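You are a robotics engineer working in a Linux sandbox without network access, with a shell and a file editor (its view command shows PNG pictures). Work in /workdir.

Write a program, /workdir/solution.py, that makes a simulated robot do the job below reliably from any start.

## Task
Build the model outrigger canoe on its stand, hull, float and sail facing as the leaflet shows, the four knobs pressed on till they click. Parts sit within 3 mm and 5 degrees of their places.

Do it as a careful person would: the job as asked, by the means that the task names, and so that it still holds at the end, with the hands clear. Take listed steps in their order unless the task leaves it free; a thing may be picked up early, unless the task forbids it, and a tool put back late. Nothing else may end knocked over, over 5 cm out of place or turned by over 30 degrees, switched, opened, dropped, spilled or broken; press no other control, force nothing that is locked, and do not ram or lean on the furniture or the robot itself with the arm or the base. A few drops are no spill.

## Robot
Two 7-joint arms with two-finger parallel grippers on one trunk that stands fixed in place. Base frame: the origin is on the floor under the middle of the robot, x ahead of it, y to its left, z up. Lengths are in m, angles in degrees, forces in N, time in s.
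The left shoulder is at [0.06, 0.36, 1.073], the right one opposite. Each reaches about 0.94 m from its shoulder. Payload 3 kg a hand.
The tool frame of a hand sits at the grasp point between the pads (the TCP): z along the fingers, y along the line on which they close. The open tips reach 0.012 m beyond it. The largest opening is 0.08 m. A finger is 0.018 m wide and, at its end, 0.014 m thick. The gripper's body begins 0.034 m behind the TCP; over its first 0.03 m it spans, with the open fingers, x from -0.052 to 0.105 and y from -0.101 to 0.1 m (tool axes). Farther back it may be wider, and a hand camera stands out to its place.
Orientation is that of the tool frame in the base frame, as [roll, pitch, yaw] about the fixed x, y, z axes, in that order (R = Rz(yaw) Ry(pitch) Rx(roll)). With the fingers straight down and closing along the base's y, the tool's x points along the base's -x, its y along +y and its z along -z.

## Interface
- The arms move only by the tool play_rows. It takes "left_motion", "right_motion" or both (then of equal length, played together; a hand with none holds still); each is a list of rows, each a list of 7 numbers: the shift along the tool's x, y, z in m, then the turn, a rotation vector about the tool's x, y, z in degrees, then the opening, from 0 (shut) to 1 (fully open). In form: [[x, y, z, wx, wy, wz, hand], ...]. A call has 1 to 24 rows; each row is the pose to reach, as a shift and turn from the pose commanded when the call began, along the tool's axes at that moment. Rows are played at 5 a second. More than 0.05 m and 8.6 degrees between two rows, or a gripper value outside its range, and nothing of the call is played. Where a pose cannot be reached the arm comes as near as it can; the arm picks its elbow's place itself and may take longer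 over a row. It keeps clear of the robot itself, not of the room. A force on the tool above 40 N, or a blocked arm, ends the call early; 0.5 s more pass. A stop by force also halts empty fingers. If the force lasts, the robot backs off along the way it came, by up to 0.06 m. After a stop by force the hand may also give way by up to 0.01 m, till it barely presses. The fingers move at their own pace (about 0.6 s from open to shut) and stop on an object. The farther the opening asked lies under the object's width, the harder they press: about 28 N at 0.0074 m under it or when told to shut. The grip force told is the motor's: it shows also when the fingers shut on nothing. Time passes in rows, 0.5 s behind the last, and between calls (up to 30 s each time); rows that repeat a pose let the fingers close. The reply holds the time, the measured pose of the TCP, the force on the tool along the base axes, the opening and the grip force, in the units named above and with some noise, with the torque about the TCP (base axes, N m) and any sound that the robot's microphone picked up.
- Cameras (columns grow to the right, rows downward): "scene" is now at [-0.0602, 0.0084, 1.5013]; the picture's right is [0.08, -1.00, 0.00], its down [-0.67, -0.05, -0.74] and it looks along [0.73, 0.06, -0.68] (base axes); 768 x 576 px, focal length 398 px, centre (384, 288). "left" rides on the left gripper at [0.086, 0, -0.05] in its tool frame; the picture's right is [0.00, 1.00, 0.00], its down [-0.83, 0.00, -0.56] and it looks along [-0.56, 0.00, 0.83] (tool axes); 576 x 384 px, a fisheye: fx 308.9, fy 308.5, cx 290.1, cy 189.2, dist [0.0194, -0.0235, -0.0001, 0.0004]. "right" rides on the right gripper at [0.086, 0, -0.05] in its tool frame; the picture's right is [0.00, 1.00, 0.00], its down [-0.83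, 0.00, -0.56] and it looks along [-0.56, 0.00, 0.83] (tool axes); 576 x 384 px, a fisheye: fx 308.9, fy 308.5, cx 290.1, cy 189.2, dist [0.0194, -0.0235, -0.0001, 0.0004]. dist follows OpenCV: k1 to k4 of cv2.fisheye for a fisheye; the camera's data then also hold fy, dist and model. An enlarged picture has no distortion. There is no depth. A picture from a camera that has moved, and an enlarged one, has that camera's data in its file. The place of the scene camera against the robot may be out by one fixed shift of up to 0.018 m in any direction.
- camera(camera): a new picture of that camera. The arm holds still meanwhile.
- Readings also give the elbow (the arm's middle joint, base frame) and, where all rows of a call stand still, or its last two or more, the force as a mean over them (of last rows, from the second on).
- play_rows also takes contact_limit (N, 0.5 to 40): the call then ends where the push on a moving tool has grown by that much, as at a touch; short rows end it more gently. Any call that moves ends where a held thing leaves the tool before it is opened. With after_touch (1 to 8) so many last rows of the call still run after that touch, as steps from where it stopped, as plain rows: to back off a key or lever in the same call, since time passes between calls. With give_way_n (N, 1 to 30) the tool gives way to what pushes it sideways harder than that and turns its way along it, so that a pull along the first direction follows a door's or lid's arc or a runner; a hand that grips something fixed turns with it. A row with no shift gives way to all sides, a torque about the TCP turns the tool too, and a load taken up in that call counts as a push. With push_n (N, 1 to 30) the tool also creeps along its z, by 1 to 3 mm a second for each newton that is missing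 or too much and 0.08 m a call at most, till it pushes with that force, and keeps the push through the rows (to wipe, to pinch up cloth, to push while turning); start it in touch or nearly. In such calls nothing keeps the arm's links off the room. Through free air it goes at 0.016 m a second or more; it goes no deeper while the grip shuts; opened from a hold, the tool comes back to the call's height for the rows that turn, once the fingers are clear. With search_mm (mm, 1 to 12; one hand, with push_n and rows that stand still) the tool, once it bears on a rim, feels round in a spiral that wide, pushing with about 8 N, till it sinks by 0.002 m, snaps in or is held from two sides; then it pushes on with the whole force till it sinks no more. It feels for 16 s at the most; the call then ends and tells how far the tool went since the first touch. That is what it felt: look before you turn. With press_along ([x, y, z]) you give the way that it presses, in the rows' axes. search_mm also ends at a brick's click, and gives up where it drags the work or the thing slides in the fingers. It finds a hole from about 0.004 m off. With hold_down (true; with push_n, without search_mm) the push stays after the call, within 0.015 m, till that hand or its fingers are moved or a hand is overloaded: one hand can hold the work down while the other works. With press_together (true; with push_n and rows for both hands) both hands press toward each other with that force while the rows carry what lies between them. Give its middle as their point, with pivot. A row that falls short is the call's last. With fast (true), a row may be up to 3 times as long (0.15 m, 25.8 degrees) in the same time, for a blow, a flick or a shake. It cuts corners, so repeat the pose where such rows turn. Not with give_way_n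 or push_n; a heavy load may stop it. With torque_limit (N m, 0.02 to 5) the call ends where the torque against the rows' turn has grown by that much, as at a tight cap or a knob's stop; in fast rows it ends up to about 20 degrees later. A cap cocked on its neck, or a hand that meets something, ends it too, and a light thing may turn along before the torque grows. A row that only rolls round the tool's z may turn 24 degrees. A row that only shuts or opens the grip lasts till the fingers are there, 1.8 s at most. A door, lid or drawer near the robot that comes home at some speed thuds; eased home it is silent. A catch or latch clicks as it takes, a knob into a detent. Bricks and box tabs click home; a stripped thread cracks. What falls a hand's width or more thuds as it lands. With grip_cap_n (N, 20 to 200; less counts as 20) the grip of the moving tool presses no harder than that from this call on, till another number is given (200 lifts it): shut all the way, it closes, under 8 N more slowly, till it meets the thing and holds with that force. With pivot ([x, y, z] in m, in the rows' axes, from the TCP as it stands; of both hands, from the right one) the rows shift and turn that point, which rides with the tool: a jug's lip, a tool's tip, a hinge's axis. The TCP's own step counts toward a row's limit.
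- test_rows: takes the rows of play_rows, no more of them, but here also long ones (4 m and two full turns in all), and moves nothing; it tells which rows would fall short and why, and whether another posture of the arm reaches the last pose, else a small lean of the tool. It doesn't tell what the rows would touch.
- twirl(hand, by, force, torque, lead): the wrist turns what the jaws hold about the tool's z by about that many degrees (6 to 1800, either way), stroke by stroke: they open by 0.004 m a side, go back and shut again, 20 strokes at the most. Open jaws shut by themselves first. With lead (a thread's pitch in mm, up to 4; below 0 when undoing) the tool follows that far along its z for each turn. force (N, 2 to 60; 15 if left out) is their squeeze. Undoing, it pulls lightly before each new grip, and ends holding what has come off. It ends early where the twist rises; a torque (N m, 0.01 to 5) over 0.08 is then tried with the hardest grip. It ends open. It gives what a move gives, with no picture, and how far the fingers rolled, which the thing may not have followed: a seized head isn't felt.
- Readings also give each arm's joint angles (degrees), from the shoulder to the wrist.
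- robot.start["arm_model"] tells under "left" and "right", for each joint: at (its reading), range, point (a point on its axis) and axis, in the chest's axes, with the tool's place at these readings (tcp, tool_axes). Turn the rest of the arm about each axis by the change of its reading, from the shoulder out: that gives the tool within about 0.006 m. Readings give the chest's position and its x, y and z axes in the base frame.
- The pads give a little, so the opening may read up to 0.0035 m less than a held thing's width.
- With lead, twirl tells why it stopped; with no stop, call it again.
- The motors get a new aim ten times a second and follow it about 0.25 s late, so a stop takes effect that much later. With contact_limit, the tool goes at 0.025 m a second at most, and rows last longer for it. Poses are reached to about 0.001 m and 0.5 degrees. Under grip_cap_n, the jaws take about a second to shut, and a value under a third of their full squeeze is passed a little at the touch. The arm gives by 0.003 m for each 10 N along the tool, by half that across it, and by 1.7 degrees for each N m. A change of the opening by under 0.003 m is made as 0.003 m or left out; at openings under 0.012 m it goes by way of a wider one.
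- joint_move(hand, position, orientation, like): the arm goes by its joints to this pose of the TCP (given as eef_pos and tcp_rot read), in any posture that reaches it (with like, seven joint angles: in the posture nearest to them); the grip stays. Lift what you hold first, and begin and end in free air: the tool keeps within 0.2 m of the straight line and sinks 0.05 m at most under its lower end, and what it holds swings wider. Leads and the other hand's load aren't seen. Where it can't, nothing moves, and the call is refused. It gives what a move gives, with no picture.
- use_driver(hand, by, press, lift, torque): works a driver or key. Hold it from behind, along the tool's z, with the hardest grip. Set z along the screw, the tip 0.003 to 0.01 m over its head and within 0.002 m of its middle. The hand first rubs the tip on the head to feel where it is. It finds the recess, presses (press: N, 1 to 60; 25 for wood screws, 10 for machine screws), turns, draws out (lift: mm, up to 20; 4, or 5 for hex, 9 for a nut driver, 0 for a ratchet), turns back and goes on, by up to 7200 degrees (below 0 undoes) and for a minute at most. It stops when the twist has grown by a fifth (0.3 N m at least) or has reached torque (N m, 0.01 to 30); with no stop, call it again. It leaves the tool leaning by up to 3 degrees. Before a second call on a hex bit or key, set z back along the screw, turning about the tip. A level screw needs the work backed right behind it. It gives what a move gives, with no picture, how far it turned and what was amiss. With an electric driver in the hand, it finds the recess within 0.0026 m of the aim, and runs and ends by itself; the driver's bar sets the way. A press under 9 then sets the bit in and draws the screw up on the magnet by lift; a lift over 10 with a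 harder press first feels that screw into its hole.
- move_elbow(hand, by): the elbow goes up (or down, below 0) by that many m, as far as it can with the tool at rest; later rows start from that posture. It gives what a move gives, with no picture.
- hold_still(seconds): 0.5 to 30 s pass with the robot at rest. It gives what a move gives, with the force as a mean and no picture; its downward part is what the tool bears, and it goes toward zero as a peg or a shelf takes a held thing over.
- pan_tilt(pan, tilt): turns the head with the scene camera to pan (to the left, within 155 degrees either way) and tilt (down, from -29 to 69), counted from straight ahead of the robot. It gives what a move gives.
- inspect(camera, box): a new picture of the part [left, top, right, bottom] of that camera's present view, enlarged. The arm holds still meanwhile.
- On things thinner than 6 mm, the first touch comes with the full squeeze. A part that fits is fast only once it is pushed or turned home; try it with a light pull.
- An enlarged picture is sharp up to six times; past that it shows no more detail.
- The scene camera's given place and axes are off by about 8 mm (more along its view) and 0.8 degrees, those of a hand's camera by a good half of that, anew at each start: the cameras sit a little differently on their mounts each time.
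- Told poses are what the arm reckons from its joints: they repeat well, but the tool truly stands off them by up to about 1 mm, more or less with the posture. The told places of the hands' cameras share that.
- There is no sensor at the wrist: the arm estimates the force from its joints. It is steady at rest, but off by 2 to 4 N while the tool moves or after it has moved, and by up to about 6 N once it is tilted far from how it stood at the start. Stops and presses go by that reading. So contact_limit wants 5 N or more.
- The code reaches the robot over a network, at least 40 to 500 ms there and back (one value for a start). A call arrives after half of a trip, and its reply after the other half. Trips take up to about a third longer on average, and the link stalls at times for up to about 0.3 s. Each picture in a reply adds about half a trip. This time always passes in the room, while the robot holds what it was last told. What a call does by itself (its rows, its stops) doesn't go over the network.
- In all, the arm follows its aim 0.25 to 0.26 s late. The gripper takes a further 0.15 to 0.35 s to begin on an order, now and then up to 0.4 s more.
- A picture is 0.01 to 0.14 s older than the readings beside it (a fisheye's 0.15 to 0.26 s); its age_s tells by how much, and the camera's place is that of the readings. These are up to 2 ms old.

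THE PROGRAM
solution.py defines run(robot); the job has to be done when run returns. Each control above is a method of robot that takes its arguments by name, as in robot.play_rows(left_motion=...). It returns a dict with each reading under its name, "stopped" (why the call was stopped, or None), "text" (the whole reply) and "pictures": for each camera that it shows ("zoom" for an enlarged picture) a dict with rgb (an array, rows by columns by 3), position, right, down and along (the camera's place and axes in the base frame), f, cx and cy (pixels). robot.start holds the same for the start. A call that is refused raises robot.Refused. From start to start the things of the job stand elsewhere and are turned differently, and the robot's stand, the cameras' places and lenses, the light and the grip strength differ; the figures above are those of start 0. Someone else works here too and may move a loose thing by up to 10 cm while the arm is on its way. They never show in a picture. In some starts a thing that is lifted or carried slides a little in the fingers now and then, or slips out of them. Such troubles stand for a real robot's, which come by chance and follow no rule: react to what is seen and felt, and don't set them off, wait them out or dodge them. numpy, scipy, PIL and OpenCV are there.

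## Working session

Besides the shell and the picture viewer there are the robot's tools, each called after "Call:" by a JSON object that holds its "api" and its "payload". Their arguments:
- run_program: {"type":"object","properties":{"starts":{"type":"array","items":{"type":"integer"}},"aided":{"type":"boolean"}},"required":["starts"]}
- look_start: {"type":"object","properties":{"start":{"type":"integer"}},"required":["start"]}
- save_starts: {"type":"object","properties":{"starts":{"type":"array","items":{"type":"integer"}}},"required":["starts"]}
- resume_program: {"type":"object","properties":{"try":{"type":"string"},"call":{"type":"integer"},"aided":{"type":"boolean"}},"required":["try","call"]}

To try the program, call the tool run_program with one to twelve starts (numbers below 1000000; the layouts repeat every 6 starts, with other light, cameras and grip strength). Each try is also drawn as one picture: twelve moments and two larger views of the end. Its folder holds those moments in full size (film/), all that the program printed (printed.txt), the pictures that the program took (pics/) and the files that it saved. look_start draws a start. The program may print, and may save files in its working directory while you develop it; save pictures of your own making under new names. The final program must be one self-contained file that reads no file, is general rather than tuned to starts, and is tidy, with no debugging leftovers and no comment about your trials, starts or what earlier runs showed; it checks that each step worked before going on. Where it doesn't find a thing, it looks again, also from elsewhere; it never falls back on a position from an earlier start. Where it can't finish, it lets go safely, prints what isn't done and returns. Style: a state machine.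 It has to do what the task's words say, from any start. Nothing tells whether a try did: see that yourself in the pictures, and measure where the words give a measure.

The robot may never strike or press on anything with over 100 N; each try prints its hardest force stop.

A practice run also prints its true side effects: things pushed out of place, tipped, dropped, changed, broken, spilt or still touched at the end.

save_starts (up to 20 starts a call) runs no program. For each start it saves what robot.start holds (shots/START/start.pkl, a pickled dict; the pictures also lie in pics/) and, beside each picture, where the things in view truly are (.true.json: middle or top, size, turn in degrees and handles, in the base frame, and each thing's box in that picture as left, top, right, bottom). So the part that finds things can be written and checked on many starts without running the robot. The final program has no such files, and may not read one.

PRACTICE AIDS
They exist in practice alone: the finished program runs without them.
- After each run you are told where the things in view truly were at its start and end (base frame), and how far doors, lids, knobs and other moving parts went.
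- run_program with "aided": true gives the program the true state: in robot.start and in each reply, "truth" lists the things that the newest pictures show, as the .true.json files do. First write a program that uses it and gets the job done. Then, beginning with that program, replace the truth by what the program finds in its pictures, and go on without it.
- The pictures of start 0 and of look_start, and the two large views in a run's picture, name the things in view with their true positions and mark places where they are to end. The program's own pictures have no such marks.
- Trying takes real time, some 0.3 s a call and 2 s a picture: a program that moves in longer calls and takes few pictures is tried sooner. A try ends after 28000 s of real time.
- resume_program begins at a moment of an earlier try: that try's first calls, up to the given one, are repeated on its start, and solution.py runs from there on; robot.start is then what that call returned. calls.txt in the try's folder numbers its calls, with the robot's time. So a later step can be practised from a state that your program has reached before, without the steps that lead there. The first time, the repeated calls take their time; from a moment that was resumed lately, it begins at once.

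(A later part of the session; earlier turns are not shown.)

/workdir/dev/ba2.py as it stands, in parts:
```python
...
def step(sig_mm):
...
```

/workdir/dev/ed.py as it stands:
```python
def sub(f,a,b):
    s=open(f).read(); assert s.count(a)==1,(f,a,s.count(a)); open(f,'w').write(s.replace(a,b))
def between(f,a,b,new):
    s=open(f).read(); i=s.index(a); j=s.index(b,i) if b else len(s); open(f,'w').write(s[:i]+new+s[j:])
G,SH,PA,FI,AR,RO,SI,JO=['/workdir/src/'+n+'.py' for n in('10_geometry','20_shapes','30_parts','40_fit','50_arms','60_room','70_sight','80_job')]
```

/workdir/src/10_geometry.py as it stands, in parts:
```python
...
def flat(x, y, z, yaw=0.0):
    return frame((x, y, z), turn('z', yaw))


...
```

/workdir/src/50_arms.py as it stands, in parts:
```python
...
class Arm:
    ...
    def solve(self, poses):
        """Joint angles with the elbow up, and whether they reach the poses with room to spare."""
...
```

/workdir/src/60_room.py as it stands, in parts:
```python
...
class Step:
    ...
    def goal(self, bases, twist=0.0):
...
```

```bash
cd /workdir; sed -n 331,630p src/80_job.py
```

```text
            if places is OVERVIEWS[0]:
                confirm(room, views)
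            take_stock(room, views, ('leaflet', 'holder', 'sail'))
            for kind in (kind for kind in room.missing() if kind in PINCHES):
                for _ in range(KIT[kind] - len(room.all(kind))):
                    if not any(self.examine(kind, point) for point in leads(room, views, kind)):
                        break
            if not room.missing():
                break
        return self.choose

    # ---- states: making room

    def choose(self):
        """The next step in the leaflet's order, and the part for it; first, though, what has to be set aside."""
        room = self.room
        if not room.to_do():
            return self.return_stand
        if self.step is not room.to_do()[0]:
            self.step, self.twist = room.to_do()[0], 0
        parts = [thing for thing in room.loose() if thing.kind == self.step.kind]
        if not parts:
            raise Lost(f'no {self.step.kind} is in sight')
        for self.thing, self.twist in itertools.product(parts, TWISTS.get(self.step.kind, (0,))):
            if self.in_place(self.thing):
                return self.press if self.step.kind == 'knob' else self.fitted
        crowded = self.step.kind == 'hull' or self.stand_is_away()
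        if self.set_aside(thing for thing in room.loose() if (thing.kind != 'sail' or thing in parts) and (
                thing.astray or (crowded and thing.kind not in ('hull', 'sail') and self.in_the_way(thing)))):
            return self.pick_aside
        if self.step.kind != 'hull' and self.stand_is_away():
            self.place = self.work_place
            if room.can_slide(self.place) and self.plan_slide(self.place):
                return self.slide_stand
            self.work_place = room.the('stand').pose
        plans = [(self.plan_step(thing, self.step), thing) for thing in parts]
        if any(plan for plan, _ in plans):
            self.thing = min((pair for pair in plans if pair[0]), key=lambda pair: pair[0].cost)[1]
            return self.pick
        return self.make_room

    def set_aside(self, things):
        """Choose the first of the things for which there is a spare place."""
        for self.thing in things:
            for self.place in self.spare_places(self.thing):
                return True
        return False

    def make_room(self):
        """No grip serves both ends: move the part itself, else what lies next to it, else the stand."""
        parts = [thing for thing in self.room.loose() if thing.kind == self.step.kind]
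        if self.set_aside(thing for thing in parts if thing.kind != 'sail'):
            return self.pick_aside
        for thing in parts:
            near = sorted(self.neighbours(thing), key=lambda other: cKDTree(other.cloud).query(thing.middle)[0])
            if self.set_aside(near):
                return self.pick_aside
            for self.place in self.stand_places(thing):
                return self.slide_stand
        raise Trouble(f'no grip serves the {self.step.name}')

    def pick_aside(self):
        self.patience -= DETOUR
        self.hand = self.grasp(self.thing, lambda keep: self.room.plan(
            self.free_hands(), self.thing, [self.place], keep=keep)).hand
        self.lift(self.hand)
        return self.hold_up if self.thing.kind == 'sail' else self.put_down

    def put_down(self):
        """Set the load down, at the spare place if there is one, and see how it has come to rest."""
        room, hand, thing = self.room, self.hand, self.thing
        spare, self.place = [] if self.place is None else [self.place[None]], None
        self.set_down(hand, itertools.chain(spare, self.places_to_let_go(hand)))
        if thing.astray or lean_of(thing.pose) > 1:
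            room.forget(thing)
            if not self.examine(thing.kind, thing.middle):
                raise Lost(f'the {thing.kind} is not where it was let go')
        else:
            self.find(hand.look(thing.corners, 0.15), thing, on_table(thing.kind))
        return self.review if self.unsure else self.choose

    def hold_up(self):
        """A fallen sail is held upright by its lower end, for the other hand to take it by its top."""
        room, hand, sail = self.room, self.hand, self.thing
        inward = -1 if hand.side == 'left' else 1
        grid = itertools.product((0.06, 0.14), (0.58, 0.68, 0.48), (-0.2, -0.1, 0, 0.1), range(0, 360, 20))
        places = np.array([flat(x, y * inward, room.height + z, yaw) for z, x, y, yaw in grid])
        places = places[(places @ inverse(hand.load.in_tool))[:, 1, 2] * inward > 0.3]
        for place in room.places_for_load(hand, places):
            held = Thing('sail', place)
            if room.is_clear(held, sail) and self.plan_step(held, self.step, [sail]):
                self.travel(hand, place @ inverse(hand.load.in_tool))
                self.find_load(hand.look(sail.corners), hand)
                sail.astray = False
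                return self.pick
        raise Trouble('there is no place at which both hands reach the sail')

    def hold_aside(self):
        """The far cradle is out of reach, and the hull has lain in the stand's way: hold it aside for a while."""
        room, hand = self.room, self.hand
        places = np.array([flat(room.front + x, self.work_place[1, 3] - 0.37, room.height + z, -90)
                           for z in (0.035, 0.07) for x in (0.08, 0.04, 0)])
        place = next((place for place in room.places_for_load(hand, places)
                      if room.is_clear(Thing('hull', place), self.thing)), places[-1])
        self.travel(hand, place @ inverse(hand.load.in_tool))
        self.place = self.work_place
        return self.slide_stand

    def slide_stand(self):
        room, stand = self.room, self.room.the('stand')
        self.patience -= DETOUR
        hand = self.grasp(self.handle(), lambda keep: self.plan_slide(self.place, keep)).hand
        target, hand.load = self.place @ inverse(stand.pose) @ hand.pose, None
        hand.move(target, stride=0.01)
        room.shift(stand, self.place)
        self.release(hand, 'stand', UP * 0.1)
        self.find(hand.look(stand.corners), stand, on_table('stand'))
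        self.place = None
        if self.other(hand).load:
            return self.bring
        return self.review if any(thing.astray for thing in room.things) else self.choose

    # ---- states: fitting a part

    def pick(self):
        thing, self.place = self.thing, None
        plan = self.grasp(thing, lambda keep: self.plan_step(thing, self.step, keep=keep))
        self.hand, self.twist = plan.hand, TWISTS.get(thing.kind, (0,))[plan.goal]
        helper = self.other(self.hand)
        if helper.load:
            self.release(helper, thing.kind, -0.1 * helper.pose[:3, 2])
        self.lift(self.hand)
        return self.hold_aside if self.stand_is_away() else self.bring

    def bring(self):
        hand, step = self.hand, self.step
        if step.kind == 'hull':
            stand, sightings = self.room.the('stand'), []
            for side in (-0.17, 0.08):
                self.travel(hand, self.goal() @ flat(0.02, side, 0.09) @ inverse(hand.load.in_tool))
                sightings.append(self.find(hand.look(stand.corners), stand, spread_of([2, 2, 0.5], [0.15, 0.15, 1])))
            stand.pose = between(sightings[0].pose, sightings[1].pose, 0.5)
        self.travel(hand, raised(self.goal(), step.depth + 0.02) @ inverse(hand.load.in_tool))
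        self.look_at_joint(2.5)
        self.attempt = 0
        return self.align

    def align(self):
        """Hold the part just over its place, square to it."""
        hand, height = self.hand, self.step.depth + HOVER
        for _ in range(3):
            hand.move(raised(self.goal(), height + 3 * MM) @ inverse(hand.load.in_tool), stride=0.006)
            self.look_at_joint(0.8)
            distance, angle = apart(self.thing.pose, raised(self.goal(), height + 3 * MM))
            if distance < 2 * MM and angle < 0.7:
                break
        play = (0.4 if self.step.kind in TIGHT else 1) * MM
        aim = turn('z', heading(hand.pose) / DEG) @ np.r_[np.array(PROBES[self.attempt]) * (play + 0.2 * MM), height]
        for gain in (1, 0.8, 0.6, 0.6, 0.6, 0.6, 0.6, 0.6):
            hand.hop((aim - self.miss()) * (gain, gain, 1))
            if np.linalg.norm((self.miss() - aim)[:2]) < 0.6 * play:
                break
        return self.enter

    def enter(self):
        """Lower the part a little way in; where it stays on the rim, try again close by."""
        hand, step = self.hand, self.step
        short = hand.sink(self.miss()[2] - (step.depth - ENTRY) * (step.base != 'stand'))
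        self.look_at_joint(0.8, 1.5 if step.kind == 'cover' else 0.25)
        if self.miss()[2] < step.depth - 2.6 * MM and short < 2.5 * MM:
            return self.seat
        hand.move(raised(hand.pose, 0.008 + max(short, 0)), stride=0.004)
        self.attempt += 1
        if self.attempt == len(PROBES):
            raise Trouble(f'the {step.name} does not go in')
        self.look_at_joint(1.5)
        return self.align

    def seat(self):
        hand, knob = self.hand, self.step.kind == 'knob'
        short = hand.sink(self.miss()[2] - (1.5 if knob else 0.5) * MM)
        if short > 1.5 * MM:
            hand.move(raised(hand.pose, short - MM), stride=0.004)
        self.release(hand, self.step.kind, UP * (0.02 if knob else 0.04))
        self.thing.pose = self.goal()
        return self.press if knob else self.check

    def press(self):
        """A knob would slide in the pads, so it is pressed home with the shut fingertips."""
        hand, knob = self.hand, self.thing
        top = carry(self.goal(), (0, 0, knob.shape.high[2]))
        if np.linalg.norm(hand.pose[:3, 3] - top) > 0.03:
            plan = self.room.plan(self.free_hands(), Thing('knob', self.goal()), [None], around=self.room.others(knob))
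            if plan is None:
                raise Trouble(f'no hand reaches the {self.step.name}')
            hand = self.hand = plan.hand
            self.travel(hand, raised(self.goal() @ plan.grip, 0.025))
        hand.grip(0)
        for _ in range(3):
            self.find(hand.look(knob.corners, 0.3), knob, spread_of([1.5, 1.5, 0.5], 1))
            hand.move(tool_pose(top + UP * 0.0165, heading(hand.pose) / DEG), stride=0.004)
            clicked = hand.press(PRESS_LIMIT)
            hand.move(raised(hand.pose, 0.015), stride=0.008)
            if clicked:
                return self.fitted
        self.doubts.append(f'the {self.step.name} was pressed hard, but no click was heard')
        return self.fitted

    def check(self):
        """See that the part sits in its place; one that doesn't has to be taken out again."""
        room, thing, step = self.room, self.thing, self.step
        view = self.hand.look(thing.corners, 0.3)
        if step.base != 'stand':
            self.find(view, room.the(step.base), on_table('hull', 1, 0.5))
        thing.pose = self.goal()
        self.find(view, thing, spread_of([1, 1, 2], [2, 2, 1]))
        if self.in_place(thing):
            return self.fitted
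        room.forget(thing)
        raise Trouble(f'the {step.name} does not sit in its place')

    def fitted(self):
        if self.step.base != 'stand':
            self.thing.pose = self.goal()
        self.thing.step, self.thing.astray, self.patience = self.step, False, PATIENCE
        return self.choose

    # ---- states: the end, and troubles

    def return_stand(self):
        """Push the stand back to where it stood, with two fingertips against its near edge."""
        room, stand = self.room, self.room.the('stand')
        pusher = tool_pose((0, -0.094, 0.0175), -90, 30)
        behind = stand.pose @ flat(0, -0.01, 0) @ pusher
        points = cloud_of(room.others(*room.built()))
        pushes = np.arange(self.stand_home[0, 3] - stand.pose[0, 3], 0.01, -0.01)
        for push, hand in itertools.product(pushes, self.hands.values()):
            place = shifted(stand.pose, (push, 0, 0))
            if (room.can_slide(place) and hand.arm.solve((place @ pusher)[None])[1][0]
                    and room.approach(hand, behind, FULL_OPENING, points, 0.05) is not None):
                break
        else:
            return self.finish
        hand.opening = FULL_OPENING
        self.travel(hand, shifted(behind, -0.06 * behind[:3, 2]))
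        hand.move(behind, stride=0.01)
        hand.move(stand.pose @ pusher, stride=0.003)
        hand.move(place @ pusher, stride=0.005)
        room.shift(stand, place)
        hand.move(place @ flat(0, -0.03, 0.01) @ pusher, shifted(place @ pusher, (-0.1, 0, 0.12)), stride=0.01)
        self.find(hand.look(stand.corners), stand, on_table('stand', 10, 4))
        return self.finish

    def finish(self):
        for hand in self.hands.values():
            self.rest(hand)
        if apart(self.room.the('stand').pose, self.stand_home)[0] > 0.04:
            self.doubts.append('the stand is not back where it stood')
        say('The canoe is built' + (', but ' + '; '.join(self.doubts) if self.doubts else '') + '.')
        return None

    def recover(self):
        """Free the hands, put down what is still held, and look at the table anew."""
        self.unsure, self.place = True, None
        for hand in self.hands.values():
            if hand.load and hand.load.is_gone(hand.width):
                self.room.forget(hand.load.thing)
                hand.load = None
            if not hand.load and hand.opening == 0 and hand.width > 2 * MM:
                hand.grip(hand.width + 0.008)
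            if hand.pose[2, 3] < 0.98:
                hand.move(raised(hand.pose, 0.04), stride=0.01)
        for hand in self.hands.values():
            if hand.load:
                self.hand, self.thing = hand, hand.load.thing
                self.room.things += [self.thing] * (self.thing not in self.room.things)
                if self.thing.kind == 'sail':
                    return self.hold_up if hand.load.pinched else self.bring
                return self.put_down
        return self.survey if self.work_place is None else self.review

    def give_up(self):
        for hand in self.hands.values():
            with suppress(Trouble, ValueError):
                if hand.load and not hand.load.is_gone(hand.width):
                    self.set_down(hand, self.places_to_let_go(hand))
            with suppress(Trouble, ValueError):
                if not hand.load or hand.load.is_gone(hand.width):
                    self.release(hand, 'stand', UP * 0.02)
                    self.rest(hand)
        say('Not done:', ', '.join(step.name for step in self.room.to_do()) or 'putting the stand back')
        return None


def run(robot):
    Job(robot).run()
```

```bash
cd /workdir; cat dev/hooks.py dev/build.py dev/x.py; cat dev/sim.py; cat dev/lib.py
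```

```text
# ======== development hooks (not part of the final program) ========
import pickle, time, traceback
from PIL import Image
np.set_printoptions(precision=2,suppress=True,linewidth=170)
_LOG=open('log.txt','w',buffering=1); _N=dict(call=0,view=0,job=None,last=None)
def _log(*a): print(*a,file=_LOG)
def _mm(d): return (d*[1e3,1e3,1e3,1/DEG,1/DEG,1/DEG]).round(2)
_say=say
def say(*w):
    _log('SAY',*[x for x in w if '\n' not in str(x)])
    if not str(w[0]).startswith((' ','time')) and '\n' not in str(w[0]): _say(*w)
_call=Hand.call
def _c(self,name,**kw):
    _N['call']+=1
    try: r=_call(self,name,**kw)
    except Dropped:
        _log(f"c{_N['call']} DROP",self.side,(self.pose[:3,3]*1e3).round(1),self.readings['text'].split('\n')[-1][:80]); raise
    if name!='inspect':
        m=kw.get(self.side+'_motion'); t=r['text']; extra=[l for l in t.split('\n') if not l.startswith(('left_','right_','time_s','chest','head pan','left j','right j'))]
        _log(f"c{_N['call']} {r['time_s']} {name} {self.side[0]}",len(m) if m else '',{k:v for k,v in kw.items() if 'motion' not in k and name!='joint_move'} or '',(self.pose[:3,3]*1e3).round(1),'yaw %.0f'%(heading(self.pose)/DEG),'F',self.force,'w %.1f g %.0f'%(self.width*1e3,r[self.side+'_grip_force']),'j3 %.0f j7 %.0f ey %.2f'%(*(self.joints[[2,6]]/DEG),r[self.side+'_elbow'][1]),' | '.join(extra))
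    return r
Hand.call=_c
def _flush():
    v=_N['last']
    if v is None: return
    _N['last']=None; im=v.rgb.copy()
    for kind,pose,scene,_ in v.fits:
        for u,w in Outline(v,SHAPES[kind],pose,scene,4).pixels: cv2.circle(im,(int(u*16),int(w*16)),8,(0,255,0),-1,cv2.LINE_AA,4)
    Image.fromarray(im).save('v%03d.jpg'%v.n,quality=88)
    pickle.dump(dict(png=cv2.imencode('.png',v.rgb)[1],f=v.f,cx=v.centre[0]+.5,cy=v.centre[1]+.5,pose=v.pose,balance=v.balance,tcp=v.tcp,width=v.width,side=v.side,things=v.things,fits=[(k,p,e) for k,p,s,e in v.fits],call=v.call),open('v%03d.pkl'%v.n,'wb'))
_look=Hand.look
def _l(self,*a,**k):
    _flush(); v=_look(self,*a,**k); _N['view']+=1; v.n=_N['view']; v.fits=[]; v.tcp=self.pose; v.width=self.width; v.side=self.side; v.call=_N['call']; _N['last']=v
    v.things=[(t.kind,t.pose,t.step and t.step.name) for t in _N['job'].room.things]; _log(f"c{_N['call']} view {v.n} {self.side} f={v.f:.0f}"); return v
Hand.look=_l
_sight=sight
def sight(view,thing,spread,scene):
    f=_sight(view,thing,spread,scene); view.fits.append((thing.kind,f.pose,scene,(thing.pose,spread)))
    if _N['job'].state_name not in('survey','review'): _log(f'   fit {thing.kind} q {f.quality:.2f} p {f.proof:.2f} c {f.colour:.2f} n {f.points:.0f} d',_mm(difference(f.pose,thing.pose)),'at',(f.pose[:3,3]*1e3).round(1),'%.1f'%yaw_of(f.pose),(f.pose[:2,2]/DEG).round(1))
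    return f

_rec=recognise
def recognise(room,views,kind):
    t=_rec(room,views,kind)
    _log('   RECOGNISE',kind,[v.n for v in views],t and ((t.middle*1e3).round(1),'lean %.0f'%lean_of(t.pose),t.astray))
    if t:
        for v in views:
            v.fits.append((kind,t.pose,room.scene(),None)); _N['last']=v; _flush()
    return t
def _wrap(name):
    fn=getattr(Job,name)
    def w(self):
        self.state_name=name; _log(f"== {name} {self.step.name if self.step else ''} (call {_N['call']}, {time.process_time():.0f}s cpu)")
        pickle.dump(_snapshot(self),open(f"s{_N['call']:04d}_{name}.pkl",'wb'))
        r=fn(self)
        if name in('enter','align'): _log('   MISS',self.step.kind,name,r.__name__,'probe',self.attempt,(turn('z',-heading(self.hand.pose)/DEG)@self.miss()*1e3).round(2))
        if name in('survey','review'):
            for t in self.room.things: _log('   ',t.kind,(t.middle*1e3).round(),round(yaw_of(t.pose)),round(lean_of(t.pose)),t.step and t.step.name,'ASTRAY'*t.astray)
            _log('    table',self.room.height,self.room.front,self.room.right,self.room.left)
        return r
    w.__name__=name; setattr(Job,name,w)
import inspect as _insp
_src=[n for n,f in vars(Job).items() if callable(f)]
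for _n in _src[_src.index('calibrate'):]:
    if _n!='set_aside': _wrap(_n)
def _snapshot(job):
    def enc(x):
        if isinstance(x,Hand): return ('H',x.side)
        if isinstance(x,Step): return ('S',STEPS.index(x))
        if isinstance(x,Thing): return ('T',job.room.things.index(x)) if x in job.room.things else None
        if isinstance(x,Plan): return ('P',{k:enc(v) for k,v in vars(x).items()})
        if isinstance(x,Load): return ('L',{k:enc(v) for k,v in vars(x).items()})
        return ('V',x)
    return dict(things=[{k:enc(v) for k,v in vars(t).items()} for t in job.room.things],room={k:v for k,v in vars(job.room).items() if k!='things'},
        job={k:enc(v) for k,v in vars(job).items() if k not in('hands','room') and not callable(v)},hands={s:dict(trust=enc(h.trust),mount=enc(h.mount),balance=enc(h.balance),opening=enc(h.opening),load=enc(h.load)) for s,h in job.hands.items()},
        start={k:v for k,v in _N['start'].items() if k in('arm_model','chest position','chest axes')},lens={s:{k:(v if k!='rgb' else np.zeros(v.shape[:2]+(0,))) for k,v in h.lens.items()} for s,h in job.hands.items()},call=_N['call'],
        readings={k:v for k,v in job.hands['left'].readings.items() if k.startswith(('left','right'))})
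def _restore(job,snap):
    def dec(e):
        if e is None: return None
        t,x=e
        return job.hands[x] if t=='H' else STEPS[x] if t=='S' else job.room.things[x] if t=='T' else Plan(**{k:dec(v) for k,v in x.items()}) if t=='P' else Load(**{k:dec(v) for k,v in x.items()}) if t=='L' else x
    vars(job.room).update(snap['room']); job.room.things=[Thing(**{k:dec(v) for k,v in t.items()}) for t in snap['things']]
    for k,v in snap['job'].items(): setattr(job,k,dec(v))
    for s,d in snap['hands'].items():
        for k,v in d.items(): setattr(job.hands[s],k,dec(v))
_RESUME=None
def run(robot):
    snap=None
    if _RESUME:
        import base64; snap=pickle.loads(base64.b64decode(_RESUME))
        robot.start.update(snap['start']); robot.start['pictures']=snap['lens']; _N['call']=snap['call']
    _N['start']=robot.start; job=_N['job']=Job(robot); job.state_name=''
    if snap:
        _restore(job,snap); job.calibrate=getattr(job,job.state_name)
    try: job.run()
    except Exception: _log(traceback.format_exc()); raise
    finally: _flush()
"""build.py [final] | [resume snapshot.pkl] [extra files]"""
import glob,sys,base64
text=''.join(open(f).read() for f in sorted(glob.glob('/workdir/src/*.py'))).rstrip()+'\n'
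args=sys.argv[1:]
if args[:1]!=['final']:
    text+='\n\n'+open('/workdir/dev/hooks.py').read()
    for a in args:
        if a.endswith('.pkl'): text+='\n_RESUME=%r\n'%base64.b64encode(open(a,'rb').read())
        else: text+='\n\n'+open(a).read()
open('/workdir/solution.py','w').write(text); compile(text,'solution.py','exec'); print(text.count('\n'),'lines')
PATIENCE=16
"""sim.py first last [v] [drop=kind]: planning-only runs on real (0-5) and jittered (>=100) layouts; >=1000 with a moved thing"""
exec(open('/workdir/dev/lib.py').read())
snap=load('/workdir/runs/023_start0/s0214_pick.pkl')
RANGES=dict(stand=[(812,88,-90,22,18,13)],hull=[(648,57,-90,32,32,11)],holder=[(808,-250,180,35,40,30)],float=[(865,272,0,90,10,6)],
 cover=[(850,350,180,85,15,35),(810,455,0,90,18,40)],seat=[(660,335,-90,65,45,35),(740,385,-90,90,60,40)],boom=[(815,-92,0,60,28,12),(820,-155,0,45,18,10)],
 knob=[(640,-200,0,65,60,180),(660,-220,0,65,70,180),(690,-140,0,80,85,180),(730,-220,0,80,80,180)])
def layout(s):
    if s<100 or s>=1000:
        L=[Thing(k,p) for k,p in truth(1002+s%6)]
        sail=[t for t in L if t.kind=='sail'][0]
        if not any(t.kind=='holder' for t in L):
            sail.pose=flat(0.861-0.059*.99,-0.255+0.009,0.7475,171); L.append(Thing('holder',raised(sail.pose,-0.0075)))
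        if not any(t.kind=='leaflet' for t in L): L.append(Thing('leaflet',flat(1.045,0.025,0.74,-90)))
        return L
    r=np.random.default_rng(s)
    L=[Thing('leaflet',flat(1.045,0.025,0.74,-90))]
    for k,rs in RANGES.items():
        for x,y,a,dx,dy,da in rs:
            for n in range(300):
                u=r.uniform(-1,1,3); p=flat((x+u[0]*dx)*MM,(y+u[1]*dy)*MM,0.74,a+u[2]*da)@frame(-SHAPES[k].middle*[1,1,0])
                new=[Thing(k,p)]+([Thing('sail',raised(p,0.0075))] if k=='holder' else [])
                if cKDTree(cloud_of([t for t in L if t.kind!='sail'])[:,:2]).query(new[0].cloud[:,:2])[0].min()>(0.018 if k not in('stand',) else 0.002): break
            else: return layout(100+(s*7+1)%900)
            L+=new
    return L
def com(shape):
    v=np.array([ConvexHull(b[0]).volume for b in shape.blocks]); return v@np.array([b[0].mean(0) for b in shape.blocks])/v.sum()
def settle(shape,R):
    c=com(shape); E=shape.extremes-c; r=np.random.default_rng(0); h=lambda Rs:-(Rs[:,2]@E.T).min(1)
    for size in [0.03]*120+[0.01]*30+[0.002]*30:
        Rs=Rotation.from_rotvec(r.normal(size=(60,3))*[size,size,0]).as_matrix()@R; Rs[0]=R; R=Rs[h(Rs).argmin()]
    return R
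def fall(t,R,spread):
    """rest the thing on the table or the stand's plate near its xy"""
    R=settle(t.shape,R); others=J.room.others(t) if t in J.room.things else J.room.things; stand=J.room.the('stand')
    tree=cKDTree(cloud_of([o for o in J.world if o is not t and o.kind!='stand'])); m=t.middle.copy(); st=cKDTree(stand.cloud)
    for n in range(3000):
        p=frame(rotation=R); p[:3,3]=m-R@t.shape.middle+np.r_[RNG.normal(size=2)*(spread+n*1e-4),0]
        loc=carry(inverse(stand.pose),carry(p,com(t.shape))); on=np.all(np.abs(loc[:2])<[0.125,0.075])
        p[2,3]+=0.74+0.016*on-carry(p,t.shape.extremes)[:,2].min(); c=Thing(t.kind,p).cloud
        if c[:,0].min()>0.53 and tree.query(c)[0].min()>0.002 and (on or st.query(c)[0].min()>0.002): break
    t.pose=p
    if t.kind=='boom' and p[2,2]<0: t.pose=p@frame(2*t.shape.middle,turn('x',180))
    t.astray=bool(lean_of(t.pose)>3 or on or t.kind=='sail')
    if not t.astray: t.pose=flat(*t.pose[:2,3],0.74,yaw_of(t.pose))
    J.trace.append(f'<{t.kind} lean {lean_of(t.pose):.0f}{" ON" if on else ""} {(t.middle[:2]*1e3).round()}>')
class Robot:
    class Refused(Exception): pass
    def __init__(s): s.start=dict(snap['start'],pictures=snap['lens'],**snap['readings'])
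def setpose(h,p):
    h.readings[h.side+'_eef_pos']=p[:3,3]; h.readings[h.side+'_tcp_rot']=Rotation.from_matrix(p[:3,:3]).as_euler('xyz',degrees=True)
    if h.load: h.load.thing.pose=p@h.load.in_tool
def play(self,poses,**o):
    if not self.arm.solve(np.array(poses))[1].all(): J.notes.append('IK!'+J.state)
    if self.load and J.drop_in is not None and J.state in('bring','put_down','hold_aside') and self.load.thing.kind==J.drop:
        J.drop_in-=len(poses)
        if J.drop_in<=0:
            setpose(self,poses[J.drop_in-1]); J.drop_in=None; self.readings[self.side+'_grip_width']=0; t=self.load.thing
            R=Rotation.random(random_state=RNG).as_matrix() if t.shape.radius<0.07 else t.pose[:3,:3]@turn('x',RNG.choice([-90,90]))
            fall(t,R,0.015); raise Dropped(t.kind+' dropped')
    setpose(self,poses[-1]); w=self.opening
    if w==0 and getattr(J,'closing',None) and len(poses)==2 and np.allclose(*poses): w=J.closing-0.001; J.closing=None
    elif w==0 and self.load: w=self.load.width
    self.readings[self.side+'_grip_width']=w; self.readings[self.side+'_joint angles']=np.zeros(7)
    return dict(stopped=None,text='snap')
Hand.play=play; Hand.look=lambda *a,**k:type('V',(),dict(tint_at=lambda s,p:0))(); Hand.calibrate=lambda s:setattr(s,'trust',1)
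def find(s,v,t,sp):
    if t.kind==J.move and s.state=='pick':
        J.move=None
        for n in range(300):
            a=RNG.uniform(0,6.28); d=RNG.uniform(0.03,0.1); p=shifted(t.pose,(d*np.cos(a),d*np.sin(a),0)); c=Thing(t.kind,p).cloud
            pts=cloud_of([o for o in J.world if o is not t]); pts=pts[pts[:,2]<c[:,2].max()+0.003]
            if c[:,0].min()>0.54 and cKDTree(pts[:,:2]).query(c[:,:2])[0].min()>0.008:
                t.pose=p; s.room.forget(t); J.trace.append(f'<moved {t.kind} {(t.middle[:2]*1e3).round()}>'); raise Lost('moved')
    return Fit(t.pose)
Skills.find=find; Skills.find_load=Job.look_at_joint=lambda *a,**k:None
_ci=Skills.close_in
def ci(s,t,p):
    s.closing=p.width; w=t.pose@p.grip; s.trace.append(f'[{p.hand.side[0]} {np.degrees(np.arcsin(w[2,0])):.0f}/{np.degrees(np.arcsin(w[2,1])):.0f}]'); return _ci(s,t,p)
Skills.close_in=ci
_sd=Skills.set_down
def sd(s,hand,places):
    t=hand.load.thing; _sd(s,hand,places)
    if t.astray or lean_of(t.pose)>1:
        s.trace.append(f'(let go lean {lean_of(t.pose):.0f} fall {t.corners[:,2].min()*1e3-740:.0f})'); fall(t,t.pose[:3,:3],0.001)
Skills.set_down=sd
def measure_table(room,views): room.front,room.right,room.left=0.525,-0.535,0.69
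def take_stock(room,views,kinds): room.things+=[t for t in J.world if t not in room.things and t.kind in kinds and not t.astray]
def confirm(*a): pass
def leads(room,views,kind): return [t.middle for t in J.world if t not in room.things and t.kind==kind]
def recognise(room,views,kind):
    if len(views)<3: J.notes.append(f'{len(views)} views')
    return next(t for t in J.world if t not in room.things and t.kind==kind)
def say(*w): J.notes.append(' '.join(map(str,w)))
_src=[n for n,f in vars(Job).items() if callable(f)]
def _wrap(n):
    f=getattr(Job,n)
    def w(s):
        s.state=n
        if n in('pick','pick_aside','slide_stand','recover','hold_up'): s.trace.append(n.replace('pick','p')+':'+(s.thing.kind if s.thing and n[0]=='p' else ''))
        if n=='recover': s.patience-=8
        return f(s)
    setattr(Job,n,w)
for n in _src[_src.index('calibrate'):]:
    if n!='set_aside': _wrap(n)
def plot(L,f='/workdir/pics/m.png'):
    im=np.full((500,1100,3),255,np.uint8)
    for t in L:
        for p in t.cloud: cv2.circle(im,(int((0.55-p[1])*1000),int((1.0-p[0])*1000)),1,(int(min(255,(p[2]-.74)*2500)),100,0 if not t.step else 255),-1)
    Image.fromarray(im).save(f)
if __name__=='__main__':
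  opt=dict(a.split('=') for a in sys.argv[3:] if '=' in a); V='v' in sys.argv
  for s in range(int(sys.argv[1]),int(sys.argv[2])+1):
    RNG=np.random.default_rng(s); J=Job(Robot()); J.world=layout(s); J.notes=[]; J.trace=['']; t0=time.time()
    pick=lambda k:(opt[k].split(',')[s%len(opt[k].split(','))] if k in opt else None)
    J.drop,J.move=pick('drop'),pick('move'); J.drop_in=int(RNG.integers(1,30*KIT[J.drop])) if J.drop else None
    for side,h in J.hands.items(): setpose(h,tool_pose(REST[side]))
    J.run(); ok=any(n.startswith('The canoe is built') for n in J.notes)
    tr=J.trace if V else [t for i,t in enumerate(J.trace) if t.startswith(('p_a','slide','hold','<','(')) or J.trace[i-1].startswith('p_a')]
    print(s,'OK' if ok else 'FAIL',round(time.time()-t0),[n[:70] for n in dict.fromkeys(J.notes) if n!='The canoe is built.' and 'dropped' not in n and 'moved' not in n],' '.join(tr),flush=True)
    if not ok and V: plot(J.world)
import pickle, glob, os, sys, time
from PIL import Image
def _load(*names):
    for n in names:
        exec(compile(open(n).read(),n,'exec'),globals())
def load(f): return pickle.load(open(f,'rb'))
_load(*sorted(glob.glob('/workdir/src/*.py')))
np.set_printoptions(precision=3,suppress=True,linewidth=200,floatmode="maxprec")
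def draw(view,scene,k=1,im=None,col=(0,255,0)):
    if im is None: im=cv2.resize(view.rgb,None,fx=k,fy=k,interpolation=cv2.INTER_CUBIC)
    for pr in scene:
        o=Outline(view,pr[0],pr[1],[q for q in scene if q is not pr],spacing=4)
        for u,v in (o.pixels+0.5)*k-0.5: cv2.circle(im,(int(round(u*16)),int(round(v*16))),10,col,-1,cv2.LINE_AA,4)
    return im
def grid(ims,cols,f='/workdir/pics/m.png'):
    w=max(i.shape[1] for i in ims); h=max(i.shape[0] for i in ims)
    W=np.zeros((h*((len(ims)+cols-1)//cols),w*cols,3),np.uint8)
    for k,i in enumerate(ims): W[(k//cols)*h:(k//cols)*h+i.shape[0],(k%cols)*w:(k%cols)*w+i.shape[1]]=i
    Image.fromarray(W).save(f)
def told_pose(picture):
    axes = np.column_stack([picture['right'], picture['down'], picture['along']])
    return frame(picture['position'], Rotation.from_matrix(axes).as_matrix())
def tcp_of(p):
    h='left' if p['name'][0]=='l' else 'right'; r=p['read']
    return frame(r[h+'_eef_pos'],Rotation.from_euler('xyz',r[h+'_tcp_rot'],degrees=True).as_matrix()), r[h+'_grip_width']
NOM=frame((0.086,0,-0.0507),Rotation.from_matrix(np.c_[[0,1,0],[-.8273,0,-.5618],[-.5618,0,.8273]]).as_matrix())
def mmdeg(d): return d*[1e3,1e3,1e3,1/DEG,1/DEG,1/DEG]
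import json
KIND={'canoe stand':'stand','canoe hull':'hull','outrigger float':'float','canoe sail':'sail','deck cover':'cover','canoe seat':'seat','cross boom':'boom','boom knob':'knob','mast holder':'holder','leaflet':'leaflet'}
def truth(s):
    out={}
    for f in glob.glob(f'/workdir/shots/{s}/pics/*.true.json'):
        for t in json.load(open(f))['things']:
            k=KIND.get(t['name'])
            if k and t['centre'][0]<1.12: out[(k,tuple(t['centre']))]=t
    res=[]
    for (k,c),t in out.items():
        m=SHAPES[k].middle*[1,1,0]
        p=flat(c[0],c[1],0.74,t['yaw'])@frame(-m)
        if k=='sail':
            h=[u for (kk,_),u in out.items() if kk=='holder']; p=flat(*h[0]['centre'][:2],0.7475,t['yaw']) if h else raised(p,0.0075)
        res.append((k,p))
    return res
def cover_shape_(w):
    cov=Shape(); s=w*500
    for e in(-1,1):
        cov.box((-12,12),sorted((e*(s-2),e*(s+17))),(-9,12),'x'); cov.prism([(-13,e*(s+5)),(13,e*(s+5)),(13,e*(s+30)),(-13,e*(s+30))],-36,-6,'x')
    cov.box((-25,25),(-101,101),(-100,-32),'x'); return cov.finish()
def view_of(run,n):
    d=load(glob.glob(f'/workdir/runs/{run}*')[0]+f'/v{n:03d}.pkl')
    v=View(dict(rgb=cv2.imdecode(d['png'],1),f=d['f'],cx=d['cx'],cy=d['cy']),d['pose'],[(gripper_cover(d['width']),d['tcp'])]); v.d=d; v.fits=[]
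    if d.get('balance'): v.balance=d['balance']
    elif n in(5,6): v.balance=table_tint(v)
    elif n>6:
        key=(run,d['side'])
        if key not in _BAL: _BAL[key]=view_of(run,5 if d['side']=='left' else 6).balance
        v.balance=_BAL[key]
    return v
_BAL={}
def table_tint(v): return v.tint_at(np.array([(x,y,0.74) for x in np.arange(.56,.95,.01) for y in np.arange(-.5,.65,.01)]))
class _R:
    class Refused(Exception): pass
def job_from(path):
    snap=load(glob.glob(path)[0]); r=_R(); r.start=dict(snap['start'],pictures=snap['lens'],**snap['readings'])
    src=open('/workdir/dev/hooks.py').read(); i=src.index('def _restore'); j=src.index('_RESUME=None'); exec(src[i:j],globals())
    job=Job(r); _restore(job,snap); return job
```

```bash
cd /workdir; export OMP_NUM_THREADS=1 OPENBLAS_NUM_THREADS=1; python3 - <<'E'
s=open('dev/sim.py').read()
s=s.replace("""J.notes.append('IK!'+J.state)""","""J.notes.append('IK!'+J.state+' '+str(J.step and J.step.name)+' '+str((np.array(poses)[~self.arm.solve(np.array(poses))[1]][-1,:3,3]*1e3).round()))""")
open('dev/sim.py','w').write(s)
E
(python3 dev/sim.py 0 0 v & python3 dev/sim.py 3 3 v; wait)
```

```text
0 OK 68 ['IK!bring hull [750.  71. 885.]']  p:hull [r 0/0] slide_stand: [l 0/0] p:float [l 0/0] p:cover [l 0/0] p:cover [l -8/0] p:seat [l 0/0] p:seat [l 16/0] p:boom [r 0/0] p:boom [r 0/0] p:knob [r 0/0] p:knob [r 0/0] p:knob [r 0/0] p:knob [r 0/0] p:sail [r 0/0]
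3 OK 93 ['IK!bring hull [750.  78. 885.]']  p:hull [r 0/0] slide_stand: [l 0/0] p:float [l 0/0] p:cover [l 0/0] p:cover [l 0/0] p:seat [l 0/0] p:seat [l 0/0] p:boom [r 0/0] p:boom [r -16/0] p:knob [r 0/0] p:knob [l 0/0] p:knob [r 8/0] p:knob [r -24/0] p:sail [r 0/0]
```

```bash
cd /workdir; export OMP_NUM_THREADS=1 OPENBLAS_NUM_THREADS=1; python3 - <<'E'
exec(open('/workdir/dev/ed.py').read())
sub(JO,"for side in (-0.17, 0.08):","for side in (-0.17, 0.07):")
sub(JO,"self.goal() @ flat(0.02, side, 0.09)","self.goal() @ flat(0.04, side, 0.09)")
E
python3 dev/build.py dev/x.py
(timeout 560 python3 dev/sim.py 1000 1005 drop=knob,seat,cover,boom,float,sail > /tmp/a.txt 2>&1 & timeout 560 python3 dev/sim.py 1006 1011 drop=hull,float,sail,knob,cover,seat > /tmp/b.txt 2>&1; wait); cat /tmp/a.txt /tmp/b.txt
```

```text
2272 lines
1000 OK 82 [] slide_stand: <float lean 83 [793. 270.]> p_aside:float [l -7/0] (let go lean 0 fall 1) <float lean 0 [652. 430.]>
1001 OK 61 [] slide_stand:
1002 OK 91 [] slide_stand: <knob lean 132 [ 682. -151.]> p_aside:knob [r -19/-0] (let go lean 64 fall 5) <knob lean 90 [ 644. -214.]> p_aside:knob [l -12/-3] (let go lean 28 fall 5) <knob lean 0 [ 653. -221.]>
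1006 OK 110 [] slide_stand: <cover lean 0 [677. -81.]> slide_stand: p_aside:cover [r 40/0] slide_stand:
1007 OK 71 [] slide_stand: <seat lean 79 [603. 326.]> p_aside:seat [l -15/-0] (let go lean 10 fall 2) <seat lean 0 [576. 376.]>
1008 FAIL 251 ['Trouble: there is no free way for the right hand', 'Not done: hull, float, bow cover, stern cover, bow seat, stern seat, b'] <hull lean 79 [614. -37.]> p_aside:hull [l 7/11] (let go lean 36 fall 0) <hull lean 66 [ 587. -307.]> p_aside:hull [r 46/-0]
1009 OK 99 [] slide_stand: <float lean 83 ON [592.  85.]> p_aside:float [l -2/0] (let go lean 28 fall 0) <float lean 0 [650. 466.]>
```

```bash
cd /workdir; export OMP_NUM_THREADS=1 OPENBLAS_NUM_THREADS=1; nohup sh -c 'for s in 1003 1004 1005 1010 1011; do timeout 400 python3 dev/sim.py $s $s drop=hull,float,sail,knob,cover,seat || echo $s TIMEOUT; done; timeout 500 python3 dev/sim.py 1003 1003 drop=boom' > /tmp/a.txt 2>&1 &
```

```text
(no output)
```

Call:
{"api": "run_program", "payload": {"starts": [30,31,32,33,34,35]}}

```text
start 30: the program ran to its end; ended at 753 s after 463 calls; force stops 0; side effects: none; picture: runs/036_start30/film.png
truly, at the start (base frame, m): canoe stand middle [0.804, 0.092, 0.751], turned -93.0 degrees; canoe hull middle [0.643, 0.061, 0.772], turned -81.0 degrees; outrigger float middle [0.865, 0.28, 0.772], turned 0.0 degrees; canoe sail middle [0.852, -0.254, 0.859], turned 155.0 degrees; deck cover middle [0.826, 0.35, 0.763], turned 163.0 degrees; canoe seat middle [0.606, 0.308, 0.749], turned -85.0 degrees; cross boom middle [0.788, -0.093, 0.745], turned -10.0 degrees; deck cover middle [0.842, 0.444, 0.763], turned 35.0 degrees; canoe seat middle [0.707, 0.4, 0.749], turned -92.0 degrees; cross boom middle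 [0.809, -0.151, 0.745], turned 2.0 degrees; boom knob middle [0.655, -0.194, 0.747], turned 160.0 degrees; boom knob middle [0.641, -0.245, 0.747], turned 145.0 degrees; boom knob middle [0.697, -0.166, 0.747], turned 165.0 degrees; boom knob middle [0.706, -0.224, 0.747], turned 162.0 degrees; mast holder middle [0.796, -0.229, 0.756], turned 155.0 degrees
truly, at the end (base frame, m): canoe stand middle [0.803, 0.091, 0.751], turned -90.0 degrees; canoe hull middle [0.848, 0.091, 0.789], turned -90.0 degrees; outrigger float middle [0.753, 0.091, 0.789], turned -90.0 degrees; canoe sail middle [0.848, 0.13, 0.889], turned -90.0 degrees; deck cover middle [0.847, -0.056, 0.826], turned -92.0 degrees; canoe seat middle [0.847, 0.176, 0.802], turned 90.0 degrees; cross boom middle [0.8, 0.034, 0.808], turned 0.0 degrees; deck cover middle [0.846, 0.239, 0.826], turned 91.0 degrees; canoe seat middle [0.848, 0.007, 0.802], turned 90.0 degrees; cross boom middle [0.8, 0.149, 0.808], turned 1.0 degrees; boom knob middle [0.753, 0.033, 0.821], turned 148.0 degrees; boom knob middle [0.848, 0.033, 0.821], turned 173.0 degrees; boom knob middle [0.753, 0.149, 0.821], turned -140.0 degrees; boom knob middle [0.848, 0.149, 0.821], turned 172.0 degrees
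The canoe is built.

start 31: the program ran to its end; ended at 742 s after 467 calls; force stops 0; side effects: none; picture: runs/036_start31/film.png
truly, at the start (base frame, m): canoe stand middle [0.829, 0.074, 0.751], turned -77.0 degrees; canoe hull middle [0.624, 0.056, 0.772], turned -91.0 degrees; outrigger float middle [0.813, 0.268, 0.772], turned -1.0 degrees; canoe sail middle [0.85, -0.277, 0.859], turned 153.0 degrees; deck cover middle [0.874, 0.345, 0.763], turned -153.0 degrees; canoe seat middle [0.78, 0.332, 0.749], turned -109.0 degrees; cross boom middle [0.802, -0.105, 0.745], turned -8.0 degrees; deck cover middle [0.804, 0.46, 0.763], turned 37.0 degrees; canoe seat middle [0.63, 0.388, 0.749], turned -99.0 degrees; cross boom middle [0.805, -0.15, 0.745], turned 2.0 degrees; boom knob middle [0.598, -0.184, 0.747], turned 168.0 degrees; boom knob middle [0.681, -0.155, 0.747], turned 169.0 degrees; boom knob middle [0.636, -0.168, 0.747], turned 179.0 degrees; boom knob middle [0.667, -0.217, 0.747], turned 169.0 degrees; mast holder middle [0.796, -0.249, 0.756], turned 153.0 degrees
truly, at the end (base frame, m): canoe stand middle [0.829, 0.074, 0.751], turned -90.0 degrees; canoe hull middle [0.873, 0.074, 0.789], turned -90.0 degrees; outrigger float middle [0.778, 0.074, 0.789], turned -90.0 degrees; canoe sail middle [0.873, 0.112, 0.889], turned -90.0 degrees; deck cover middle [0.873, 0.222, 0.826], turned 91.0 degrees; canoe seat middle [0.873, -0.011, 0.802], turned 90.0 degrees; cross boom middle [0.825, 0.017, 0.808], turned 0.0 degrees; deck cover middle [0.872, -0.073, 0.826], turned -93.0 degrees; canoe seat middle [0.873, 0.159, 0.802], turned -90.0 degrees; cross boom middle [0.825, 0.131, 0.808], turned 0.0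 degrees; boom knob middle [0.873, 0.016, 0.821], turned -171.0 degrees; boom knob middle [0.778, 0.132, 0.821], turned 100.0 degrees; boom knob middle [0.778, 0.016, 0.821], turned 152.0 degrees; boom knob middle [0.873, 0.132, 0.821], turned 149.0 degrees
The canoe is built.

start 32: the program ran to its end; ended at 856 s after 562 calls; force stops 0; side effects: none; picture: runs/036_start32/film.png
truly, at the start (base frame, m): canoe stand middle [0.812, 0.076, 0.751], turned -86.0 degrees; canoe hull middle [0.673, 0.027, 0.772], turned -91.0 degrees; outrigger float middle [0.95, 0.273, 0.772], turned 5.0 degrees; canoe sail middle [0.861, -0.256, 0.859], turned 171.0 degrees; deck cover middle [0.785, 0.361, 0.763], turned 176.0 degrees; canoe seat middle [0.65, 0.298, 0.749], turned -108.0 degrees; cross boom middle [0.805, -0.115, 0.745], turned -2.0 degrees; deck cover middle [0.894, 0.451, 0.763], turned 29.0 degrees; canoe seat middle [0.66, 0.367, 0.749], turned -65.0 degrees; cross boom middle [0.828, -0.168, 0.745], turned 6.0 degrees; boom knob middle [0.622, -0.21, 0.747], turned -152.0 degrees; boom knob middle [0.708, -0.278, 0.747], turned -169.0 degrees; boom knob middle [0.613, -0.061, 0.747], turned -162.0 degrees; boom knob middle [0.672, -0.232, 0.747], turned 158.0 degrees; mast holder middle [0.8, -0.246, 0.756], turned 171.0 degrees
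truly, at the end (base frame, m): canoe stand middle [0.812, 0.073, 0.751], turned -90.0 degrees; canoe hull middle [0.857, 0.073, 0.789], turned -91.0 degrees; outrigger float middle [0.762, 0.073, 0.789], turned -91.0 degrees; canoe sail middle [0.857, 0.111, 0.889], turned -91.0 degrees; deck cover middle [0.855, -0.075, 0.826], turned -91.0 degrees; canoe seat middle [0.857, 0.157, 0.802], turned 89.0 degrees; cross boom middle [0.809, 0.016, 0.808], turned 0.0 degrees; deck cover middle [0.857, 0.22, 0.826], turned 90.0 degrees; canoe seat middle [0.856, -0.012, 0.802], turned -91.0 degrees; cross boom middle [0.809, 0.13, 0.808], turned 0.0 degrees; boom knob middle [0.856, 0.015, 0.821], turned -132.0 degrees; boom knob middle [0.761, 0.015, 0.821], turned -161.0 degrees; boom knob middle [0.857, 0.131, 0.821], turned -149.0 degrees; boom knob middle [0.763, 0.131, 0.821], turned 152.0 degrees
Trouble: the knob is not where it was
The canoe is built.

start 33: the program ran to its end; ended at 809 s after 535 calls; force stops 0; side effects: none; picture: runs/036_start33/film.png
truly, at the start (base frame, m): canoe stand middle [0.808, 0.098, 0.751], turned -98.0 degrees; canoe hull middle [0.662, 0.077, 0.772], turned -91.0 degrees; outrigger float middle [0.843, 0.269, 0.772], turned -2.0 degrees; canoe sail middle [0.89, -0.255, 0.859], turned 152.0 degrees; deck cover middle [0.823, 0.354, 0.763], turned -171.0 degrees; canoe seat middle [0.615, 0.337, 0.749], turned -80.0 degrees; cross boom middle [0.871, -0.083, 0.745], turned 0.0 degrees; deck cover middle [0.722, 0.469, 0.763], turned 18.0 degrees; canoe seat middle [0.825, 0.443, 0.749], turned -130.0 degrees; cross boom middle [0.795, -0.152, 0.745], turned 1.0 degrees; boom knob middle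 [0.579, -0.171, 0.747], turned -155.0 degrees; boom knob middle [0.742, -0.294, 0.747], turned -170.0 degrees; boom knob middle [0.722, -0.078, 0.747], turned -142.0 degrees; boom knob middle [0.675, -0.149, 0.747], turned 158.0 degrees
truly, at the end (base frame, m): canoe stand middle [0.805, 0.097, 0.751], turned -90.0 degrees; canoe hull middle [0.849, 0.098, 0.789], turned -90.0 degrees; outrigger float middle [0.754, 0.098, 0.789], turned -90.0 degrees; canoe sail middle [0.85, 0.136, 0.889], turned -90.0 degrees; deck cover middle [0.849, 0.245, 0.826], turned 90.0 degrees; canoe seat middle [0.849, 0.183, 0.802], turned 90.0 degrees; cross boom middle [0.802, 0.155, 0.808], turned 0.0 degrees; deck cover middle [0.847, -0.05, 0.826], turned -91.0 degrees; canoe seat middle [0.848, 0.013, 0.802], turned 90.0 degrees; cross boom middle [0.801, 0.04, 0.808], turned 0.0 degrees; boom knob middle [0.849, 0.04, 0.821], turned -146.0 degrees; boom knob middle [0.849, 0.156, 0.821], turned -132.0 degrees; boom knob middle [0.755, 0.156, 0.821], turned 117.0 degrees; boom knob middle [0.754, 0.04, 0.821], turned -130.0 degrees
Trouble: the hull is not where it was
Trouble: the right arm was stopped: it fell short
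The canoe is built.

start 34: the program ran to its end; ended at 114 s after 61 calls; force stops 1, the hardest at 40 N; side effects: cn hull is still touched; picture: runs/036_start34/film.png
truly, at the start (base frame, m): canoe stand middle [0.8, 0.099, 0.751], turned -92.0 degrees; canoe hull middle [0.635, 0.071, 0.772], turned -97.0 degrees; outrigger float middle [0.833, 0.268, 0.772], turned -4.0 degrees; canoe sail middle [0.87, -0.212, 0.859], turned -153.0 degrees; deck cover middle [0.925, 0.349, 0.763], turned 180.0 degrees; canoe seat middle [0.824, 0.335, 0.749], turned -54.0 degrees; cross boom middle [0.776, -0.07, 0.745], turned 0.0 degrees; deck cover middle [0.827, 0.451, 0.763], turned -20.0 degrees; canoe seat middle [0.707, 0.359, 0.749], turned -120.0 degrees; cross boom middle [0.808, -0.151, 0.745], turned 0.0 degrees; boom knob middle [0.677, -0.199, 0.747], turned -176.0 degrees; boom knob middle [0.669, -0.166, 0.747], turned 175.0 degrees; boom knob middle [0.733, -0.107, 0.747], turned -155.0 degrees; boom knob middle [0.618, -0.224, 0.747], turned -153.0 degrees; mast holder middle [0.815, -0.24, 0.756], turned -153.0 degrees
truly, at the end (base frame, m): canoe stand middle [0.757, 0.1, 0.751], turned -91.0 degrees; canoe hull middle [0.606, -0.272, 0.967], turned -90.0 degrees; outrigger float middle [0.833, 0.268, 0.772], turned -4.0 degrees; canoe sail middle [0.87, -0.212, 0.859], turned -153.0 degrees; deck cover middle [0.925, 0.349, 0.763], turned 180.0 degrees; canoe seat middle [0.824, 0.335, 0.749], turned -54.0 degrees; cross boom middle [0.776, -0.07, 0.745], turned 0.0 degrees; deck cover middle [0.827, 0.451, 0.763], turned -20.0 degrees; canoe seat middle [0.707, 0.359, 0.749], turned -120.0 degrees; cross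 boom middle [0.808, -0.151, 0.745], turned 0.0 degrees; boom knob middle [0.677, -0.199, 0.747], turned -176.0 degrees; boom knob middle [0.669, -0.166, 0.747], turned 175.0 degrees; boom knob middle [0.733, -0.107, 0.747], turned -155.0 degrees; boom knob middle [0.618, -0.224, 0.747], turned -153.0 degrees; mast holder middle [0.815, -0.24, 0.756], turned -153.0 degrees
Trouble: the left arm was stopped: stopped in row 6 (left hand): the force on the tool passed its limit at 40 N (the readings are from after the stop); the commanded pose is now the measured one
Trouble: there is no free way for the right hand
Trouble: there is no free way for the right hand
Trouble: there is no free way for the right hand
Trouble: there is no free way for the right hand
Not done: hull, float, bow cover, stern cover, bow seat, stern seat, bow boom, stern boom, bow knob of the hull, stern knob of the hull, bow knob of the float, stern knob of the float, sail

start 35: the program ran to its end; ended at 122 s after 61 calls; force stops 1, the hardest at 40 N; side effects: cn hull is still touched; picture: runs/036_start35/film.png
truly, at the start (base frame, m): canoe stand middle [0.806, 0.091, 0.751], turned -96.0 degrees; canoe hull middle [0.654, 0.05, 0.772], turned -95.0 degrees; outrigger float middle [0.806, 0.269, 0.772], turned 2.0 degrees; canoe sail middle [0.859, -0.279, 0.859], turned -175.0 degrees; deck cover middle [0.792, 0.344, 0.763], turned 170.0 degrees; canoe seat middle [0.631, 0.345, 0.749], turned -79.0 degrees; cross boom middle [0.801, -0.088, 0.745], turned 0.0 degrees; deck cover middle [0.804, 0.452, 0.763], turned 34.0 degrees; canoe seat middle [0.668, 0.4, 0.749], turned -81.0 degrees; cross boom middle [0.855, -0.143, 0.745], turned 6.0 degrees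; boom knob middle [0.755, -0.181, 0.747], turned -156.0 degrees; boom knob middle [0.629, -0.207, 0.747], turned 170.0 degrees; boom knob middle [0.807, -0.208, 0.747], turned -161.0 degrees; boom knob middle [0.673, -0.229, 0.747], turned 167.0 degrees; mast holder middle [0.798, -0.285, 0.756], turned -175.0 degrees
truly, at the end (base frame, m): canoe stand middle [0.624, 0.09, 0.751], turned -90.0 degrees; canoe hull middle [0.605, -0.278, 0.966], turned -90.0 degrees; outrigger float middle [0.806, 0.269, 0.772], turned 2.0 degrees; canoe sail middle [0.859, -0.279, 0.859], turned -175.0 degrees; deck cover middle [0.792, 0.344, 0.763], turned 170.0 degrees; canoe seat middle [0.631, 0.345, 0.749], turned -79.0 degrees; cross boom middle [0.801, -0.088, 0.745], turned 0.0 degrees; deck cover middle [0.804, 0.452, 0.763], turned 34.0 degrees; canoe seat middle [0.668, 0.4, 0.749], turned -81.0 degrees; cross boom middle [0.855, -0.143, 0.745], turned 6.0 degrees; boom knob middle [0.755, -0.181, 0.747], turned -156.0 degrees; boom knob middle [0.629, -0.207, 0.747], turned 170.0 degrees; boom knob middle [0.807, -0.208, 0.747], turned -161.0 degrees; boom knob middle [0.673, -0.229, 0.747], turned 167.0 degrees; mast holder middle [0.798, -0.285, 0.756], turned -175.0 degrees
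Trouble: the left arm was stopped: stopped in row 2 (left hand): the force on the tool passed its limit at 40 N (the readings are from after the stop); the commanded pose is now the measured one
Trouble: there is no free way for the right hand
Trouble: there is no free way for the right hand
Trouble: there is no free way for the right hand
Trouble: there is no free way for the right hand
Not done: hull, float, bow cover, stern cover, bow seat, stern seat, bow boom, stern boom, bow knob of the hull, stern knob of the hull, bow knob of the float, stern knob of the float, sail
```

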